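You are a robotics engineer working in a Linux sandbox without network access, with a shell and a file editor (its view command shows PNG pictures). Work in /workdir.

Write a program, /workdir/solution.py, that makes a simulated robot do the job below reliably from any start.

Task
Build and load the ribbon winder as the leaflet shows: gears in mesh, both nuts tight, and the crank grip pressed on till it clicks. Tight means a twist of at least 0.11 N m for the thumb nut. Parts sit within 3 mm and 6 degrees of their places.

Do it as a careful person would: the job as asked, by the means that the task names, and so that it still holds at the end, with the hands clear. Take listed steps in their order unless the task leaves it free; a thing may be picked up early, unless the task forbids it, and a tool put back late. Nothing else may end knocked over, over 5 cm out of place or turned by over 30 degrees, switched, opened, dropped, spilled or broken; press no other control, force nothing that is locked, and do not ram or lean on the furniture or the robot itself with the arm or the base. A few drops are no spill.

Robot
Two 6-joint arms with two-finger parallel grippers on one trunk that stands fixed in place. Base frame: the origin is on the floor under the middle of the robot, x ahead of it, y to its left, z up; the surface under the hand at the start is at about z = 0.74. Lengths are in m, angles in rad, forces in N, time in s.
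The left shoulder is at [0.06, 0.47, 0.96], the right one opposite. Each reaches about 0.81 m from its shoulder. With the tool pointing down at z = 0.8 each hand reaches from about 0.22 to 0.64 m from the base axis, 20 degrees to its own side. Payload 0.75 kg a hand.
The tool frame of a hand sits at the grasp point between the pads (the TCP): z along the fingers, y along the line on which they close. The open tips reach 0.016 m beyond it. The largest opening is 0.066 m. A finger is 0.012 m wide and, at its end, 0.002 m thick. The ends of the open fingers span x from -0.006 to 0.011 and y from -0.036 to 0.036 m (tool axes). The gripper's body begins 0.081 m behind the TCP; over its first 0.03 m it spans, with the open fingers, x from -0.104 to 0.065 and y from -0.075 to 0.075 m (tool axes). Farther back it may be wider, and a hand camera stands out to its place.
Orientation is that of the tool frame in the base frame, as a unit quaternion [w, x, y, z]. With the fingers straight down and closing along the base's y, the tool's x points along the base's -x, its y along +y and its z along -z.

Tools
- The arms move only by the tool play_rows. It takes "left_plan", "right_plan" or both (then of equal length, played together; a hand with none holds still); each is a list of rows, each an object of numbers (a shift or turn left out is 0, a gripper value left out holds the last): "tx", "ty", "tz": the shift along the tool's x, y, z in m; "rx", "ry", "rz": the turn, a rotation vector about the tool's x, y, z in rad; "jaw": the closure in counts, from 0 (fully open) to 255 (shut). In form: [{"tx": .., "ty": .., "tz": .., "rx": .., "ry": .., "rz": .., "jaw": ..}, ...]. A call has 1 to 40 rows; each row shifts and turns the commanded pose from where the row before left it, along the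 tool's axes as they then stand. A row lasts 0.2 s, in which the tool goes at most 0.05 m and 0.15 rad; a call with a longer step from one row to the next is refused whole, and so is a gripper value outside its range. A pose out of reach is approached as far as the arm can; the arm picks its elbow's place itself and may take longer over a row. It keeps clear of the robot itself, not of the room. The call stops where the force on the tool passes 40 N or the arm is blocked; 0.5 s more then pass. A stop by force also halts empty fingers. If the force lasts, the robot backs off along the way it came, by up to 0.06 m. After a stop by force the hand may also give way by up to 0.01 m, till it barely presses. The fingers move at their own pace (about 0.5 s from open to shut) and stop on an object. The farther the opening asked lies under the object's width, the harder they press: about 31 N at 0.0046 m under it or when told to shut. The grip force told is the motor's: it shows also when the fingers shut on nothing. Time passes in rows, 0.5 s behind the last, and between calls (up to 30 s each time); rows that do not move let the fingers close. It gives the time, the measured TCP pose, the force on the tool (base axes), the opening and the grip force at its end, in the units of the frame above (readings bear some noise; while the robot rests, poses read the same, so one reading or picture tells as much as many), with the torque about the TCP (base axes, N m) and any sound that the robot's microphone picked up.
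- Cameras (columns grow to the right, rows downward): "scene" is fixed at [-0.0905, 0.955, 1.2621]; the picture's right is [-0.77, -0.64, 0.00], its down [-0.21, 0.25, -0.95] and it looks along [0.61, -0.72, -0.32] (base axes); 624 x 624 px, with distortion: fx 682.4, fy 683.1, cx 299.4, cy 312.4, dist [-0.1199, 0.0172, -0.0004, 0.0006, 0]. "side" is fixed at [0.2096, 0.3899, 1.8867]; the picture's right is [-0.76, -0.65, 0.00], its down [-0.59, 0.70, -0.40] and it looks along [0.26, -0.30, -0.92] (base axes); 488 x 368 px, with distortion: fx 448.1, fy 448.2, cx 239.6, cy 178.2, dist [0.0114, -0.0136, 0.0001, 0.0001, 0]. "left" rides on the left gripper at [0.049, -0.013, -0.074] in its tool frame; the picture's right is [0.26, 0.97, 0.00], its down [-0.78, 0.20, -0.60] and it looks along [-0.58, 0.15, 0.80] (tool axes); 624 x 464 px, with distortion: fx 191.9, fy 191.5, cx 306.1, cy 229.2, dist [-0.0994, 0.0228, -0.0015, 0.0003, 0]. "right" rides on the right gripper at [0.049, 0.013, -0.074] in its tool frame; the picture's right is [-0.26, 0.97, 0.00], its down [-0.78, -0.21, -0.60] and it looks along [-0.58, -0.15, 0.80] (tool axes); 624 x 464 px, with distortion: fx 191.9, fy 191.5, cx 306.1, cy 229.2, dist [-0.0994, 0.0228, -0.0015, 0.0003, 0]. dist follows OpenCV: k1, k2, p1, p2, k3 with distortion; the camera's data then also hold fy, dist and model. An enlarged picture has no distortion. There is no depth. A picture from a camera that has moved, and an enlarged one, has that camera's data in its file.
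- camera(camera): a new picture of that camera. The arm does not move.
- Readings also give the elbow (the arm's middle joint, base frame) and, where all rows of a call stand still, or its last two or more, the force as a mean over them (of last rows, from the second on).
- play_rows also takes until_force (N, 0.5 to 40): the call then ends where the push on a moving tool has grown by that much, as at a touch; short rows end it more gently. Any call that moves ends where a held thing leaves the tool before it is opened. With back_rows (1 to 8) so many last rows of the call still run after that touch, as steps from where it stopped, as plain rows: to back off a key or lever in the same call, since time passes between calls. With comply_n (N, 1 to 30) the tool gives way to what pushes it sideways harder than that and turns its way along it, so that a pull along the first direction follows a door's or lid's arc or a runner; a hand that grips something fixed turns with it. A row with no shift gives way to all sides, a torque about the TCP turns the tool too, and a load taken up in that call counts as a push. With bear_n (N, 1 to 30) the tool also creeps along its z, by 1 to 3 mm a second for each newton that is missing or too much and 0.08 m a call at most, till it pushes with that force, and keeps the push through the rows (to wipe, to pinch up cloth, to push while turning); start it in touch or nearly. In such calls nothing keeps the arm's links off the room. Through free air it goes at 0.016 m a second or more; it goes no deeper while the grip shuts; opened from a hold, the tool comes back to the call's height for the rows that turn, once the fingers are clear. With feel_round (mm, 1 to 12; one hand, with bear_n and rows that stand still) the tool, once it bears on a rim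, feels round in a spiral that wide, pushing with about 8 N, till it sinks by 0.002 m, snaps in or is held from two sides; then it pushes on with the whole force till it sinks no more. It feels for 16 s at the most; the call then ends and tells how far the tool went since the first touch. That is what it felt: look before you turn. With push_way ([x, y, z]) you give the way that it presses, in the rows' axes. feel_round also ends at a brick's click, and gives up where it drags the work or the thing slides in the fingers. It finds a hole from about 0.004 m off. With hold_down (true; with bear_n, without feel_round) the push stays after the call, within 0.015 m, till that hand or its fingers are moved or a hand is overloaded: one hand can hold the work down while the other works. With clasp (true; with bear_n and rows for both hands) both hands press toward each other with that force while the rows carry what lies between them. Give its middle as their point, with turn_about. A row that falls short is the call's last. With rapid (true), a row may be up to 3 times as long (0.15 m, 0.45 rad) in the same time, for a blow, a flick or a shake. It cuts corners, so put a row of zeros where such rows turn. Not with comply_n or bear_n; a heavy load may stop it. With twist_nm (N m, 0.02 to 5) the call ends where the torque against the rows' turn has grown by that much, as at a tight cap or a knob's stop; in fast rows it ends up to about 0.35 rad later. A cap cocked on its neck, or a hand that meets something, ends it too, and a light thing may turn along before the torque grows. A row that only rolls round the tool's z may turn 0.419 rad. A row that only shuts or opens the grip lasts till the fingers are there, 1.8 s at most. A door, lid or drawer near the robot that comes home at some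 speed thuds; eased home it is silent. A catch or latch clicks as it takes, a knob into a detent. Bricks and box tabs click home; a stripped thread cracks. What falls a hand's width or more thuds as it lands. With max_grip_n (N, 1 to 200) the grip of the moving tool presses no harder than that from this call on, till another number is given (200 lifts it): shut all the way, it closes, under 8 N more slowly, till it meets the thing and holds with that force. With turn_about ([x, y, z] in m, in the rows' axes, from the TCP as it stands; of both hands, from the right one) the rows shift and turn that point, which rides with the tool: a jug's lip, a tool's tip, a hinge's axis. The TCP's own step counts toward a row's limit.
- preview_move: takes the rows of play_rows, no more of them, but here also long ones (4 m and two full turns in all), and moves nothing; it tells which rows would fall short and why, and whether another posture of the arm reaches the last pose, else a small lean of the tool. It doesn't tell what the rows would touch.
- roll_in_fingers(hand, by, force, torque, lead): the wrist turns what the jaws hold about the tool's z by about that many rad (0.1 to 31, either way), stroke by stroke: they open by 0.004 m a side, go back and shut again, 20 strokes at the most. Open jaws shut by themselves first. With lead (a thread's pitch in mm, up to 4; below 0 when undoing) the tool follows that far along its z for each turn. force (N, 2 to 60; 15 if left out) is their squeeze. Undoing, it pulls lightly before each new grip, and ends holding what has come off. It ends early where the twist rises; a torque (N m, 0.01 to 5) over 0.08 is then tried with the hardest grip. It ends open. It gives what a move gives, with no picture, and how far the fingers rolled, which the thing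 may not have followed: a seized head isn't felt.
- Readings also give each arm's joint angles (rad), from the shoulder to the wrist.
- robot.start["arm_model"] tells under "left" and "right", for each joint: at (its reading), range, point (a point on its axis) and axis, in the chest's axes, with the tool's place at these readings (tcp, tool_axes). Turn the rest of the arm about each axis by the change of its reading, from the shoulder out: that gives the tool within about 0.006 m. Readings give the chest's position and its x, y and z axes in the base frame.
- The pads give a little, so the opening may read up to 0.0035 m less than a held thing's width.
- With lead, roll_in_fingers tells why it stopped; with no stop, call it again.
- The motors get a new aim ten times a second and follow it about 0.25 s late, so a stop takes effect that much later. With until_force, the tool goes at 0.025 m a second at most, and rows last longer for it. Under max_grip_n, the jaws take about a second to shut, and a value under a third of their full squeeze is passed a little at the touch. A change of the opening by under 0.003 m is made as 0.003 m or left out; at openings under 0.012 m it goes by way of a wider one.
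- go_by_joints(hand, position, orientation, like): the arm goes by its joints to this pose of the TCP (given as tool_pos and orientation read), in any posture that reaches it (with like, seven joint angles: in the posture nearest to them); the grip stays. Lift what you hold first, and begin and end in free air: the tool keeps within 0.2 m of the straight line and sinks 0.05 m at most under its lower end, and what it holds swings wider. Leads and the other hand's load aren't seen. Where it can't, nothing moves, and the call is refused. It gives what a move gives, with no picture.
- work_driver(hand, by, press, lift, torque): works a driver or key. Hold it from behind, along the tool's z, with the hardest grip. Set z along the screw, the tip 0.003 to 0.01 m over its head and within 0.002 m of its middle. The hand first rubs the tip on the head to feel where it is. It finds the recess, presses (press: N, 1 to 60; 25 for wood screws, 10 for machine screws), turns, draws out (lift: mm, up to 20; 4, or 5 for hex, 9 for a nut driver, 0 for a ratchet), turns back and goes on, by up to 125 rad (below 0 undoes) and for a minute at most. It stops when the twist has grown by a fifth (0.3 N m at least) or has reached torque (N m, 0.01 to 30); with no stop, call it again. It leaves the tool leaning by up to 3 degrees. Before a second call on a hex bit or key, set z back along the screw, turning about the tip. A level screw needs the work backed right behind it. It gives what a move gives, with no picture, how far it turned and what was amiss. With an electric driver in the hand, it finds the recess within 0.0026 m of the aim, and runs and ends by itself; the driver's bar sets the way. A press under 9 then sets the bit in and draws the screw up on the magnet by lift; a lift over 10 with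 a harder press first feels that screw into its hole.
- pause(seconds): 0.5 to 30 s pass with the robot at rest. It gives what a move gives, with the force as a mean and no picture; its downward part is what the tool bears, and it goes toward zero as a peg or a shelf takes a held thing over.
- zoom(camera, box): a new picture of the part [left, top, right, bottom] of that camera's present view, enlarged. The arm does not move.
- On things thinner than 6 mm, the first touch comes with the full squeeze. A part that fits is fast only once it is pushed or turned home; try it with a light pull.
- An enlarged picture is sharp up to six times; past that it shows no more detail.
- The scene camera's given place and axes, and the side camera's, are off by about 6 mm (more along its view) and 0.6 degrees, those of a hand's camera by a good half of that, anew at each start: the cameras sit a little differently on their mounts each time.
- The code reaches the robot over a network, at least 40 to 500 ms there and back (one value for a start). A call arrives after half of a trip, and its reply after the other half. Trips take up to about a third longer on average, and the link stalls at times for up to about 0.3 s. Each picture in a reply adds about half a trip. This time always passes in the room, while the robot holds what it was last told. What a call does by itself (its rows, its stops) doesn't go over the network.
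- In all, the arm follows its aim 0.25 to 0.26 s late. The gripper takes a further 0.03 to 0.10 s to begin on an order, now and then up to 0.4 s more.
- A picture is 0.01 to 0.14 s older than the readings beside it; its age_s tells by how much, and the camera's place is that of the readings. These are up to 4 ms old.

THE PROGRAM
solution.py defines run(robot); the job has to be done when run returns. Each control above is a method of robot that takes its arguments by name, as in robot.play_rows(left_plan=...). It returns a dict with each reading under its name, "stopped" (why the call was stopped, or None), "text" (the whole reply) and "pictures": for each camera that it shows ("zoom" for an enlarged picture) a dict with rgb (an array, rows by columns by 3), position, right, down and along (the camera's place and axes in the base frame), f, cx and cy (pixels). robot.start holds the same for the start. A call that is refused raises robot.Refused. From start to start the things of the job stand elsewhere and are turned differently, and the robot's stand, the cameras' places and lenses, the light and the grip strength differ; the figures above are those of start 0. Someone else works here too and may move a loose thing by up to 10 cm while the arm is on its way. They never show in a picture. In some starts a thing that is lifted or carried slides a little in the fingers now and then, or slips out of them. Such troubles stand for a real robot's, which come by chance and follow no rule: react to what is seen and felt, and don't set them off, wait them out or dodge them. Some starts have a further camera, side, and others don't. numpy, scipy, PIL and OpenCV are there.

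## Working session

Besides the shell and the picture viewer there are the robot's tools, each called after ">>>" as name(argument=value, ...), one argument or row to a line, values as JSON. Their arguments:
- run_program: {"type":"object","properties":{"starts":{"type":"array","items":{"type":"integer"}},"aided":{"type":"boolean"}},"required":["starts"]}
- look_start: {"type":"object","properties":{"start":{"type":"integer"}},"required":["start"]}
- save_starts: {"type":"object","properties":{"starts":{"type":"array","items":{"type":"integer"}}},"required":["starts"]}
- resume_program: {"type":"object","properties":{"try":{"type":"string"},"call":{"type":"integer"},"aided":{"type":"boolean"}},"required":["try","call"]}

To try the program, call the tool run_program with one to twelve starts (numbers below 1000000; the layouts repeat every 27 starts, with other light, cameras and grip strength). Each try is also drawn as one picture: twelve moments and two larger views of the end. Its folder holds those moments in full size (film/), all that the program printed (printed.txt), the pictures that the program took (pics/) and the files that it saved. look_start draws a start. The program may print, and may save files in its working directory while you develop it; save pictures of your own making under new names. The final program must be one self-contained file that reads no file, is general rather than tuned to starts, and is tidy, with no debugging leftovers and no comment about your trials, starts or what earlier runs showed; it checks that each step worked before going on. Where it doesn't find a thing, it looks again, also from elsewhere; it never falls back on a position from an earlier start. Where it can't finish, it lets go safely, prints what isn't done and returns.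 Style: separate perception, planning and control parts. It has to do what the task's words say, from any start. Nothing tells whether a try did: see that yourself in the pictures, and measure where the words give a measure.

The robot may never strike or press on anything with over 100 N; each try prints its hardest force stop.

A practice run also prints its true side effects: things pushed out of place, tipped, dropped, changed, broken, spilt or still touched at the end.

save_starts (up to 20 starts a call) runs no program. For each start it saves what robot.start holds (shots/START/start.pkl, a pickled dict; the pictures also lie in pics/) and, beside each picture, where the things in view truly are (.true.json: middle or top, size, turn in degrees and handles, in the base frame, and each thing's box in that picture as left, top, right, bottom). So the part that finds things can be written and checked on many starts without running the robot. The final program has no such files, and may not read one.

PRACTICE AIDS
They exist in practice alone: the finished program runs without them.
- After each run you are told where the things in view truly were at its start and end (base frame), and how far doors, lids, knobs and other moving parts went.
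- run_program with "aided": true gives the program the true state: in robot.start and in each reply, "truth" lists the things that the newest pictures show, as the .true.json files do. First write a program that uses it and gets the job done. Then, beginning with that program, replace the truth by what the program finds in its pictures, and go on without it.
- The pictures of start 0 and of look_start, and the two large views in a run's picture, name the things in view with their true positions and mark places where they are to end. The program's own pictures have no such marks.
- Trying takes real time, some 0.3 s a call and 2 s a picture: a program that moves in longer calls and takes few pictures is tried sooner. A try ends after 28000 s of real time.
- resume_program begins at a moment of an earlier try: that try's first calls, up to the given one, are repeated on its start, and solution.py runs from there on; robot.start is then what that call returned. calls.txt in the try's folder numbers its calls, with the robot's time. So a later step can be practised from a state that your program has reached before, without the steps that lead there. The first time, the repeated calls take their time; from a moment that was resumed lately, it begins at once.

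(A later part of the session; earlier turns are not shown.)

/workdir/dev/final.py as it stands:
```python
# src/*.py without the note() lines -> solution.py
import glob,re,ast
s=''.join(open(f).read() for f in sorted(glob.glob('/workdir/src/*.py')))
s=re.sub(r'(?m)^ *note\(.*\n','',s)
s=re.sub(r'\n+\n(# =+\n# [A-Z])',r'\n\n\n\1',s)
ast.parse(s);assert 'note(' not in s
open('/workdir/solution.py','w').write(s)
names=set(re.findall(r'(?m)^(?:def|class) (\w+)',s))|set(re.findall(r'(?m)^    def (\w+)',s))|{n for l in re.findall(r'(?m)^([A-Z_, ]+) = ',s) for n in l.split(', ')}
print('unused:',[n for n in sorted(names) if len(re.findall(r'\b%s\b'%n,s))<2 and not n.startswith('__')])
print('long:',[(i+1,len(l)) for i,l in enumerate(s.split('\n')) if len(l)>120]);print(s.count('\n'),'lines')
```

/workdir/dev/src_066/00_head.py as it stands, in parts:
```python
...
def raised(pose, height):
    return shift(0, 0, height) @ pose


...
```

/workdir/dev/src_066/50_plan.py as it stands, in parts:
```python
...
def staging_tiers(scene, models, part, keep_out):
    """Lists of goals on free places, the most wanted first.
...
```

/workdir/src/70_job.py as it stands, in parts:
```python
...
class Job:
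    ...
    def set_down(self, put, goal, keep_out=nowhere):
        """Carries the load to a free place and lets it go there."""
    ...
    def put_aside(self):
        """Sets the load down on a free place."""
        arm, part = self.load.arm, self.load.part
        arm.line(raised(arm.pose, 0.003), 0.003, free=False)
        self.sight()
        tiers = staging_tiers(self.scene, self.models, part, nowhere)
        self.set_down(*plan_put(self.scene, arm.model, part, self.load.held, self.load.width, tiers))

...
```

View /tmp/a.png

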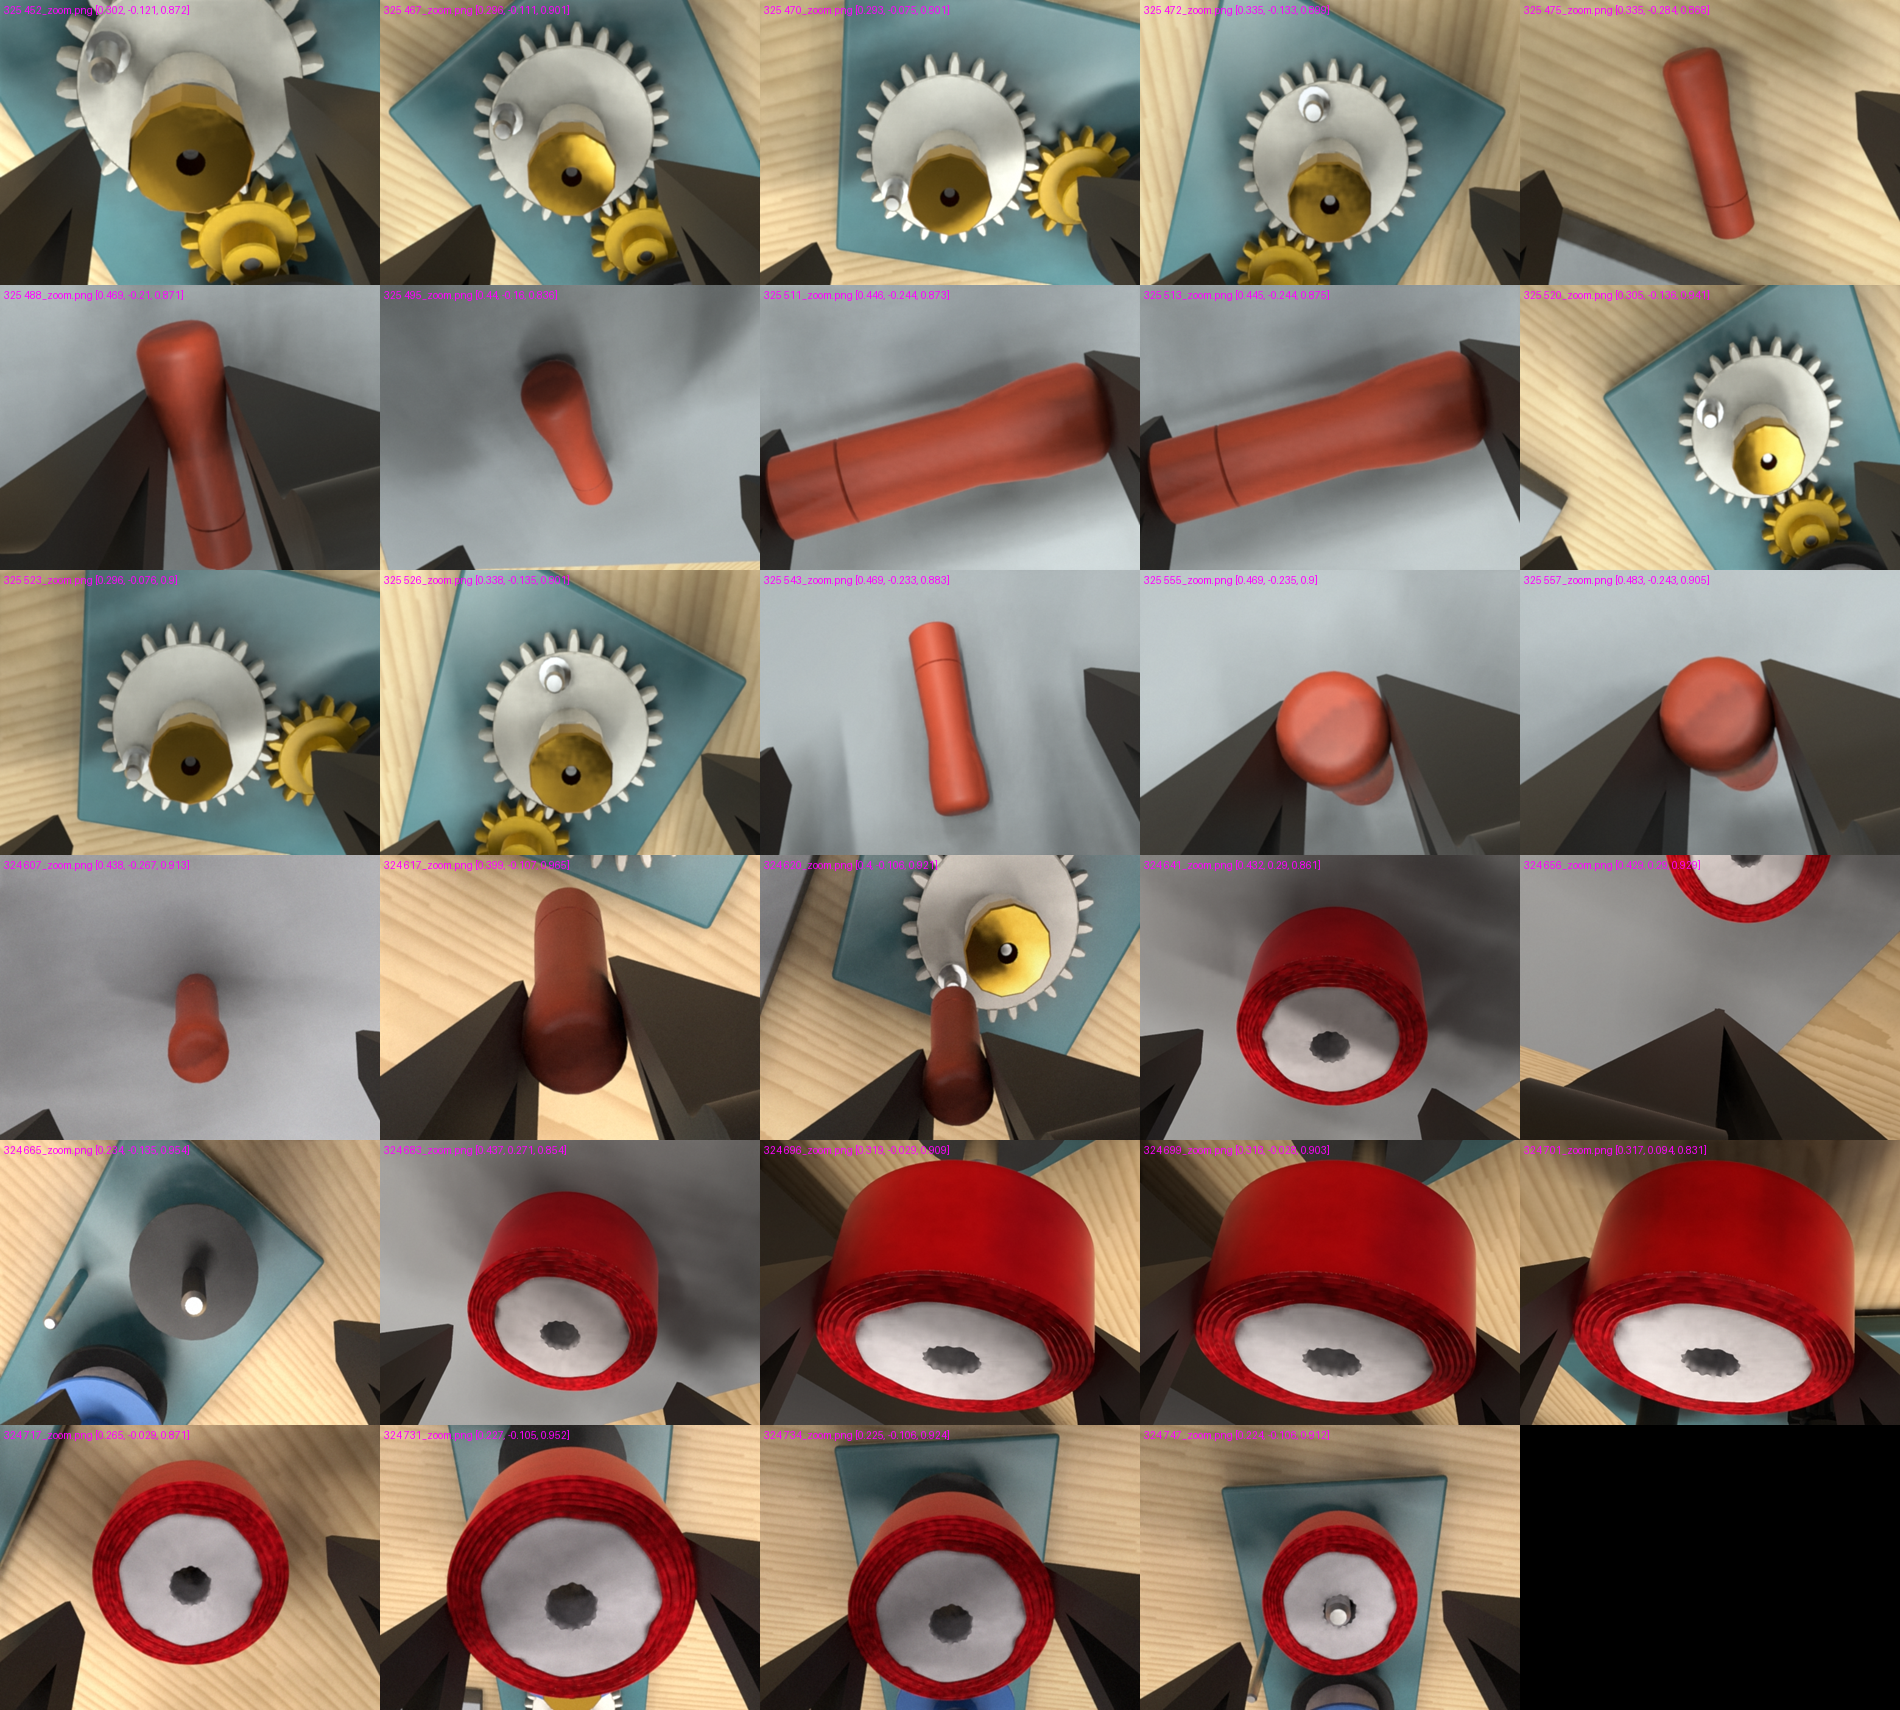

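```bash
cd /workdir; python - <<'EOF'
def sub(f,a,b):
    s=open(f).read();assert s.count(a)==1,(f,a);open(f,'w').write(s.replace(a,b))
sub('src/70_job.py','''        """Sets the load down on a free place."""''','''        """Sets the load down on a free place or, if the fingers are in the way, lets it go just over one."""''')
sub('src/70_job.py','''        tiers = staging_tiers(self.scene, self.models, part, nowhere)
        self.set_down(''','''        tiers = list(staging_tiers(self.scene, self.models, part, nowhere))
        tiers += [[(raised(goal, 0.008), cost) for goal, cost in goals] for goals in tiers]
        self.set_down(''')
EOF
cat dev/full.py; (echo '
_press=Job.press
Job.press=lambda job,arm,pose,steps:_press(job,arm,pose,steps[:1] if len(steps)==2 else steps)'; cat dev/full.py) > dev/e26.py; sh dev/build.sh e26
```

```text
_run,_survey,_mount=run,Job.survey,Job.mount
def _s(job):
    _survey(job);note('cal',{h:(a.model.errors,a.model.tint) for h,a in job.arms.items()},job.scene.boards+[job.scene.base]);NOTES.pop()
    note('found',*[p.pose for p in job.scene.parts]);save_state(job,'survey')
def _m(job,part):
    _mount(job,part);note('done',part.name,job.link.reply['time_s'],*truth(job,part.name if part.shape is not NUT else 'thumb nut'));save_state(job,part.name.replace(' ','_'))
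Job.survey,Job.mount=_s,_m
@guarded
def run(robot):
    Job.start0=robot.start;_run(robot)
```

>>> run_program(
  starts=[336,337,338,339],
)

```text
start 336: the program ran to its end; ended at 1183 s after 577 calls; force stops 0; side effects: none; picture: runs/068_start336/film.png
truly, at the start (base frame, m): winder base middle [0.591, -0.077, 0.783], turned 41.0 degrees; large gear middle [0.662, -0.319, 0.766], turned -2.0 degrees; small gear middle [0.554, -0.39, 0.763], turned 103.0 degrees; geared spindle middle [0.633, 0.126, 0.785], turned 134.0 degrees; empty core middle [0.545, 0.14, 0.766], turned -90.0 degrees; top flange middle [0.656, 0.223, 0.76], turned 16.0 degrees; supply roll middle [0.57, 0.238, 0.766], turned 163.0 degrees; thumb nut middle [0.531, -0.246, 0.76], turned 74.0 degrees; thumb nut middle [0.623, -0.399, 0.76], turned -33.0 degrees; crank grip middle [0.501, -0.316, 0.761], turned -126.0 degrees; gear board middle [0.614, -0.346, 0.747], turned -97.0 degrees
truly, at the end (base frame, m): winder base middle [0.38, -0.111, 0.783], turned 36.0 degrees; large gear middle [0.438, -0.069, 0.765], turned 38.0 degrees; small gear middle [0.399, -0.097, 0.762], turned 133.0 degrees; geared spindle middle [0.374, -0.115, 0.784], turned 120.0 degrees; empty core middle [0.374, -0.115, 0.79], turned -120.0 degrees; top flange middle [0.374, -0.114, 0.809], turned -15.0 degrees; supply roll middle [0.317, -0.157, 0.79], turned 126.0 degrees; thumb nut middle [0.374, -0.115, 0.823], turned -109.0 degrees; thumb nut middle [0.438, -0.069, 0.784], turned 143.0 degrees; crank grip middle [0.455, -0.056, 0.788], turned -24.0 degrees; satin petal box middle [0.26, -0.755, 0.755], turned -91.0 degrees; hair clip box middle [0.36, -0.755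, 0.756], turned -90.0 degrees; gear board middle [0.614, -0.346, 0.747], turned -97.0 degrees; shipping label middle [0.465, -0.8, 0.815], turned -90.0 degrees
crank nut, attempt 1: the right arm stopped: the pose was out of reach
crank grip, attempt 1: the crank grip does not click
The winder is built and loaded.

start 337: the program ran to its end; ended at 1002 s after 490 calls; force stops 0; side effects: none; picture: runs/068_start337/film.png
truly, at the start (base frame, m): winder base middle [0.571, -0.068, 0.783], turned -114.0 degrees; large gear middle [0.607, -0.294, 0.766], turned -132.0 degrees; small gear middle [0.602, -0.399, 0.763], turned 84.0 degrees; geared spindle middle [0.62, 0.14, 0.785], turned -90.0 degrees; empty core middle [0.495, 0.14, 0.766], turned -90.0 degrees; top flange middle [0.62, 0.245, 0.76], turned -90.0 degrees; supply roll middle [0.514, 0.226, 0.766], turned 131.0 degrees; thumb nut middle [0.674, -0.381, 0.76], turned -28.0 degrees; thumb nut middle [0.551, -0.364, 0.76], turned -86.0 degrees; crank grip middle [0.583, -0.5, 0.747], turned 163.0 degrees; gear board middle [0.568, -0.349, 0.747], turned -93.0 degrees; spool board middle [0.555, 0.19, 0.747], turned -90.0 degrees
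truly, at the end (base frame, m): winder base middle [0.443, -0.089, 0.783], turned -126.0 degrees; large gear middle [0.4, -0.147, 0.765], turned -101.0 degrees; small gear middle [0.428, -0.108, 0.762], turned 114.0 degrees; geared spindle middle [0.447, -0.084, 0.784], turned -107.0 degrees; empty core middle [0.447, -0.084, 0.79], turned -84.0 degrees; top flange middle [0.446, -0.084, 0.809], turned -108.0 degrees; supply roll middle [0.489, -0.026, 0.79], turned 28.0 degrees; thumb nut middle [0.447, -0.084, 0.823], turned -160.0 degrees; thumb nut middle [0.4, -0.147, 0.784], turned 100.0 degrees; crank grip middle [0.396, -0.168, 0.788], turned 96.0 degrees; gear board middle [0.568, -0.349, 0.747], turned -93.0 degrees; hair clip box middle [0.31, -0.755, 0.756], turned -90.0 degrees; satin petal box middle [0.21, -0.755, 0.755], turned -91.0 degrees; shipping label middle [0.415, -0.8, 0.815], turned -90.0 degrees; label feeder middle [0.441, -0.8, 0.777], turned -90.0 degrees
The winder is built and loaded.

start 338: the program ran to its end; ended at 972 s after 549 calls; force stops 0; side effects: none; picture: runs/068_start338/film.png
truly, at the start (base frame, m): winder base middle [0.566, 0.008, 0.783], turned 64.0 degrees; large gear middle [0.529, -0.193, 0.766], turned -61.0 degrees; small gear middle [0.58, -0.313, 0.763], turned -86.0 degrees; geared spindle middle [0.62, 0.24, 0.785], turned -90.0 degrees; empty core middle [0.495, 0.24, 0.766], turned -90.0 degrees; top flange middle [0.596, 0.339, 0.76], turned 158.0 degrees; supply roll middle [0.516, 0.306, 0.766], turned 177.0 degrees; thumb nut middle [0.427, -0.292, 0.76], turned 118.0 degrees; thumb nut middle [0.493, -0.308, 0.76], turned 44.0 degrees; crank grip middle [0.615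, -0.168, 0.761], turned -53.0 degrees; gear board middle [0.511, -0.257, 0.747], turned -86.0 degrees; spool board middle [0.555, 0.29, 0.747], turned -90.0 degrees
truly, at the end (base frame, m): winder base middle [0.324, -0.072, 0.783], turned 62.0 degrees; large gear middle [0.358, -0.008, 0.765], turned -69.0 degrees; small gear middle [0.336, -0.05, 0.762], turned -18.0 degrees; geared spindle middle [0.321, -0.078, 0.784], turned -115.0 degrees; empty core middle [0.321, -0.078, 0.79], turned -92.0 degrees; top flange middle [0.321, -0.078, 0.809], turned 115.0 degrees; supply roll middle [0.288, -0.14, 0.79], turned 155.0 degrees; thumb nut middle [0.321, -0.078, 0.823], turned -51.0 degrees; thumb nut middle [0.358, -0.008, 0.784], turned -143.0 degrees; crank grip middle [0.366, -0.028, 0.788], turned 19.0 degrees; hair clip box middle [0.31, -0.655, 0.756], turned -90.0 degrees; shipping label middle [0.415, -0.7, 0.815], turned -90.0 degrees; satin petal box middle [0.21, -0.655, 0.755], turned -91.0 degrees; label feeder middle [0.441, -0.7, 0.777], turned -90.0 degrees; gear board middle [0.511, -0.257, 0.747], turned -86.0 degrees; spool board middle [0.555, 0.29, 0.747], turned -90.0 degrees
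The winder is built and loaded.

start 339: the program ran to its end; ended at 1121 s after 619 calls; force stops 0; side effects: none; picture: runs/068_start339/film.png
truly, at the start (base frame, m): winder base middle [0.536, -0.021, 0.783], turned -10.0 degrees; large gear middle [0.583, -0.265, 0.766], turned 22.0 degrees; small gear middle [0.527, -0.354, 0.763], turned -112.0 degrees; geared spindle middle [0.611, 0.192, 0.785], turned -87.0 degrees; empty core middle [0.499, 0.199, 0.766], turned -107.0 degrees; top flange middle [0.601, 0.264, 0.76], turned 85.0 degrees; supply roll middle [0.512, 0.288, 0.766], turned -57.0 degrees; thumb nut middle [0.707, -0.28, 0.747], turned -132.0 degrees; thumb nut middle [0.503, -0.291, 0.76], turned -94.0 degrees; crank grip middle [0.483, -0.256, 0.761], turned 175.0 degrees; gear board middle [0.562, -0.296, 0.747], turned -94.0 degrees
truly, at the end (base frame, m): winder base middle [0.401, -0.093, 0.783], turned -5.0 degrees; large gear middle [0.473, -0.1, 0.765], turned 49.0 degrees; small gear middle [0.425, -0.095, 0.762], turned -124.0 degrees; geared spindle middle [0.394, -0.092, 0.784], turned -122.0 degrees; empty core middle [0.394, -0.092, 0.79], turned -123.0 degrees; top flange middle [0.394, -0.092, 0.809], turned 46.0 degrees; supply roll middle [0.323, -0.085, 0.79], turned -62.0 degrees; thumb nut middle [0.394, -0.092, 0.823], turned 162.0 degrees; thumb nut middle [0.473, -0.099, 0.784], turned 39.0 degrees; crank grip middle [0.487, -0.083, 0.788], turned -39.0 degrees; hair clip box middle [0.31, -0.705, 0.756], turned -90.0 degrees; shipping label middle [0.415, -0.75, 0.815], turned -90.0 degrees; satin petal box middle [0.21, -0.705, 0.755], turned -91.0 degrees; gear board middle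 [0.56, -0.297, 0.747], turned -95.0 degrees; label feeder middle [0.441, -0.75, 0.777], turned -90.0 degrees; spool board middle [0.544, 0.238, 0.747], turned -87.0 degrees
The winder is built and loaded.
```

```bash
cd /workdir; for r in runs/068_*; do echo $r; awk '/state crank_nut/{f=1} /state crank_grip/{f=0} f&&/ press |entry|offer|trouble|check crank|examine/' $r/notes.txt | cut -c1-130; done; grep -B8 -A6 "out of reach" runs/068_start336/notes.txt | cut -c1-150
```

```text
runs/068_start336
429 examine crank grip 0.93 <489.9 -335.2 759.1 y-38 l89.3>
455 examine crank grip 0.83 <451.7 -199.4 738.2 y-0 l0.2>
474 offer [-0.3 0.1 2.8]
476 entry -8.283 [0.3 0.4 -0.6]
478 press 4 (-0.0 -0.1 0.0|0.6 0.1 -0.9) [-0.2 -0.6 5.2] 
479 press 0 (-0.0 -0.1 0.0|0.3 0.1 -0.8) [3.6 3.5 1.3] 
483 check crank grip 0.84 <457.8 -55.6 762.3 y36 l0.4> <-1.6 -0.4 0.6 y-0 l0.1>
487 offer [1.1 1.3 0.7] 0.0047 169.9
488 press 5 (0.2 -0.2 0.1|-0.3 0.8 -0.0) [0.2 -0.1 6.4] 
489 press 0 (-0.0 0.1 0.1|-1.3 -0.1 0.1) [-3.2 -4.8 -0.4] 
490 press 8 (-0.2 0.2 0.1|-1.2 -0.3 -1.5) [-2.6 -1.9 11.7] 
491 press 0 (0.1 0.2 0.1|-1.1 -0.1 -0.2) [-3.5 -3.4 -0.5] 
492 press 11 (-0.3 0.1 0.1|-1.1 -0.6 -1.1) [-2.5 -2.0 14.7] 
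493 press 0 (-0.1 0.1 0.1|-0.7 0.1 0.3) [-4.0 -4.2 -0.5] 
494 press 14 (-0.4 0.1 0.1|-1.2 -1.1 -1.7) [-1.4 -2.1 17.4] 
495 press 0 (0.0 0.0 0.0|-0.5 0.4 0.0) [0.8 1.3 -0.5] 
496 trouble the crank grip does not click
522 offer [0.3 -0.0 3.6]
524 entry -5.294 [-7.1 -6.7 -0.3]
526 press 4 (-0.0 0.0 0.2|0.3 0.1 -0.3) [-0.9 -0.8 4.9] 
527 press 0 (-0.0 0.0 0.2|0.2 0.1 -0.4) [1.7 1.5 0.7] 
531 check crank grip 0.82 <458.2 -54.9 762.7 y36 l0.3> <-0.1 0.3 0.7 y0 l0.3>
534 offer [-0.1 0.3 0.6] 0.0047 172.6
535 press 5 (0.0 0.0 -0.1|-0.0 0.3 -0.5) [-4.5 -6.3 7.4] 
536 press 0 (-0.1 0.1 -0.1|-0.0 0.1 -0.2) [-4.1 -4.2 -2.7] 
537 press 8 (-0.4 0.1 -0.1|0.0 -0.1 -1.7) [4.2 3.7 12.9] snap
538 press 0 (-0.1 -0.0 -0.1|0.2 0.5 -1.2) [-2.0 -1.4 -0.1] snap
runs/068_start337
394 examine crank grip 0.84 <587.9 -477.4 745.5 y170 l89.5>
415 examine crank grip 0.8 <316.1 -80.6 738.6 y0 l0.1>
430 offer [-0.2 0.2 3.8]
432 entry -5.995 [1.2 2.0 -0.4]
434 press 4 (0.3 0.0 -0.2|1.5 1.2 -0.1) [0.4 0.7 5.1] 
435 press 0 (0.1 0.1 -0.2|1.3 0.9 0.1) [-1.9 -1.8 -0.9] 
439 check crank grip 0.82 <399.3 -169.0 763.0 y-127 l0.3> <-2.2 0.2 1.1 y-0 l0.3>
445 offer [0.3 -0.1 -0.1] 0.0046 179.7
446 press 5 (0.1 0.1 -0.1|0.7 -0.2 -0.3) [1.1 -0.2 6.7] 
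447 press 0 (-0.1 0.2 -0.1|0.5 -0.6 -0.0) [-2.0 -2.6 -1.9] 
448 press 8 (-0.2 0.2 -0.1|0.4 -1.8 -1.7) [-0.5 -0.7 10.9] snap
449 press 0 (0.0 0.3 -0.1|0.2 -0.9 -1.2) [1.9 1.7 -1.1] snap
runs/068_start338
429 examine crank grip 0.89 <631.1 -182.1 759.0 y37 l89.3>
450 examine crank grip 0.84 <493.2 -318.0 759.1 y-1 l89.3>
470 examine crank grip 0.81 <452.8 -199.0 753.0 y0 l0.2>
491 offer [-0.8 -0.8 2.2]
493 entry -7.931 [2.4 3.1 -1.1]
495 press 4 (0.1 -0.1 0.0|0.7 0.7 -0.5) [3.2 4.8 9.1] 
496 press 0 (0.1 -0.1 0.0|0.6 0.6 -0.3) [-0.9 0.0 1.3] 
500 check crank grip 0.74 <363.7 -24.0 762.6 y63 l0.4> <1.2 -0.4 0.2 y0 l0.6>
503 offer [0.4 0.6 0.1] 0.005 179
504 press 5 (-0.2 0.1 -0.0|0.3 -0.9 -0.1) [-4.4 -7.7 6.6] 
505 press 0 (-0.1 0.1 -0.0|0.3 -0.4 -0.0) [0.8 0.8 1.1] 
506 press 8 (-0.4 0.1 -0.3|0.1 -1.1 -1.3) [3.5 4.3 14.0] snap
507 press 0 (-0.3 -0.0 -0.1|0.1 -0.7 -1.1) [-1.0 -1.4 -0.1] snap
runs/068_start339
518 examine crank grip 0.91 <454.4 -252.3 758.1 y84 l88.8>
539 examine crank grip 0.84 <526.6 -350.6 751.7 y0 l0.2>
565 offer [-0.6 -0.8 1.9]
567 entry -7.403 [-2.2 -1.9 0.6]
569 press 4 (0.2 -0.1 0.2|0.2 0.2 -0.5) [2.3 1.5 7.6] 
570 press 0 (-0.1 -0.1 0.2|-0.1 0.0 -0.5) [-3.1 -2.3 -1.0] 
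574 check crank grip 0.83 <485.4 -82.1 761.2 y-5 l0.2> <-0.4 -0.3 0.4 y-0 l0.2>
577 offer [-0.1 0.9 0.7] 0.0048 169.4
578 press 5 (-0.2 -0.2 -0.2|-1.0 -0.5 -0.2) [-6.0 -5.4 7.9] 
579 press 0 (0.1 0.2 -0.4|-2.0 0.5 0.6) [-3.8 -3.7 0.5] 
580 press 8 (-0.1 0.2 0.1|-0.3 0.5 -2.0) [-1.6 -0.5 11.5] snap
581 press 0 (0.1 0.1 0.1|0.1 1.3 -1.6) [4.2 4.9 1.3] snap
301 examine spindle nut 0.72 <376.7 -112.0 814.8 y37 l0.4> [-0.6 -0.5 -0.2]
301 offer [0.1 0.1 3.7]
317 wrench 0.2199 14
320 base 0.56 <380.9 -108.5 739.7 y37 l0.4> (0.0 -0.0 0.3|-0.4 0.5 0.1)
320 check spindle nut 0.68 <376.7 -112.0 815.1 y37 l0.4> <0.1 -0.6 -1.2 y-0 l0.1>
320 done spindle nut 669.8
320 state spindle_nut
323 examine crank nut 0 <636.3 -387.8 752.7 y-0 l0.0>
324 trouble the right arm stopped: the pose was out of reach
326 base 0.66 <381.4 -107.9 739.1 y37 l0.4>
329 base 0.66 <381.7 -107.8 738.6 y37 l0.1> (-0.1 0.4 0.2|0.3 0.1 -0.5)
329 check crank nut 0 <439.3 -64.0 774.3 y37 l0.4> <-0.0 -0.0 -1.8 y0 l0.4>
346 examine crank nut 0.72 <566.2 -400.9 752.3 y-0 l0.1>
352 take crank nut (-0.3 0.1 -0.4|-0.5 -0.4 -0.3) 0.0245 0.0405 <566.2 -400.9 772.3 y-168 l179.9>
354 gap 0.0235
```

```bash
cd /workdir; python dev/final.py; python -m py_compile solution.py && rm -rf __pycache__; cp solution.py dev/final_069.py; diff dev/final_066.py solution.py; grep -n "open(\|pickle\|truth" solution.py
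```

```text
unused: ['run']
long: []
2502 lines
1245,1247c1245,1247
< def fit_nut(view, scene, nut):
<     """The pose of a nut on its stud, which may have been pushed aside, and the share of its edges that are seen."""
<     others, fits = [body for body in scene.bodies([nut]) if body[0] is not BASE], []
---
> def fit_mounted(view, scene, part):
>     """The pose of a part whose post may have been pushed aside, and the share of its edges that are seen."""
>     others, fits = [body for body in scene.bodies([part]) if body[0] is not BASE], []
1249,1251c1249,1251
<         guess, _ = slide([view], NUT, raised(nut.pose, height), 0.012, others)
<         pose = refine([view], NUT, guess, spread_of(0, 0.5, 3, 3), np.geomspace(2, 0.4, 7), others)
<         found, shown = edge_count([view], NUT, pose, others)
---
>         guess, _ = slide([view], part.shape, raised(part.pose, height), 0.012, others)
>         pose = refine([view], part.shape, guess, spread_of(0, 0.5, 3, 3), np.geomspace(2, 0.4, 7), others)
>         found, shown = edge_count([view], part.shape, pose, others)
1924c1924
< ATTEMPTS = 8
---
> ATTEMPTS = 10
2023c2023,2025
<         if part.shape is GRIP:
---
>         if part.mounted:
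>             self.track_base(arm, view)
>         elif part.shape is GRIP:
2317c2319
<         pose, share = fit_nut(arm.zoom_on(part.centre + 0.028 * BALL), self.scene, part)
---
>         pose, share = fit_mounted(arm.zoom_on(part.centre + 0.028 * BALL), self.scene, part)
2379a2382,2412
>     def press(self, arm, pose, steps):
>         """Presses down over the pose with each force and sway in turn; gives whether a click came."""
>         for force, sway in steps:
>             touching = raised(pose, (arm.pose - pose)[2, 3])
>             arm.bear(touching, force, sway * MM)
>             arm.bear(touching, 0)
>             if "snap" in self.link.heard or "click" in self.link.heard:
>                 return True
>         return False
> 
>     def press_top(self, arm, part):
>         """Presses on the top of the grip, where it stands on its pin, till it clicks."""
>         axes = arm.pose[:3, :3]
> 
>         def on_top():
>             return frame(axes, apply(part.pose, 2 * part.middle) - axes @ PINCH)
> 
>         part.pose = raised(self.scene.seat(part), MM)
>         arm.line(raised(on_top(), 0.012), 0.008)
>         part.pose, share = fit_mounted(arm.zoom_on(part.centre + 0.04 * BALL), self.scene, part)
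>         if share < 0.3:
>             part.pose, part.mounted = None, False
>             raise Trouble(f"the {part.name} is not seen on its pin")
>         arm.jaws(0.004)
>         arm.settle(raised(on_top(), 0.005), within=MM)
>         arm.lower(on_top(), 0.004)
>         clicked = self.press(arm, on_top(), ((5, 0), (8, 2), (11, 2), (14, 2.5)))
>         arm.line(raised(arm.pose, 0.02), 0.004, free=False)
>         if not clicked:
>             raise Trouble(f"the {part.name} does not click")
> 
2381c2414
<         """Sets the grip on the crank's pin and presses ever harder till it clicks."""
---
>         """Sets the grip on the crank's pin and presses it home: as it is held, or else on its top."""
2388,2396c2421,2425
<         for force, sway in ((4, 0), (7, 3), (9, 3.5), (11, 3.5), (13, 4)):
<             touching = raised(seated, (arm.pose - seated)[2, 3])
<             arm.bear(touching, force, sway * MM)
<             arm.bear(touching, 0)
<             if "snap" in self.link.heard or "click" in self.link.heard:
<                 self.let_go()
<                 part.mounted = True
<                 return
<         raise Trouble(f"the {part.name} does not click")
---
>         clicked = self.press(arm, seated, ((4, 0), (7, 3)))
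>         self.let_go()
>         part.mounted = True
>         if not clicked:
>             self.press_top(arm, part)
2401c2430
<         """Sets the load down on a free place."""
---
>         """Sets the load down on a free place or, if the fingers are in the way, lets it go just over one."""
2405c2434,2435
<         tiers = staging_tiers(self.scene, self.models, part, nowhere)
---
>         tiers = list(staging_tiers(self.scene, self.models, part, nowhere))
>         tiers += [[(raised(goal, 0.008), cost) for goal, cost in goals] for goals in tiers]
```

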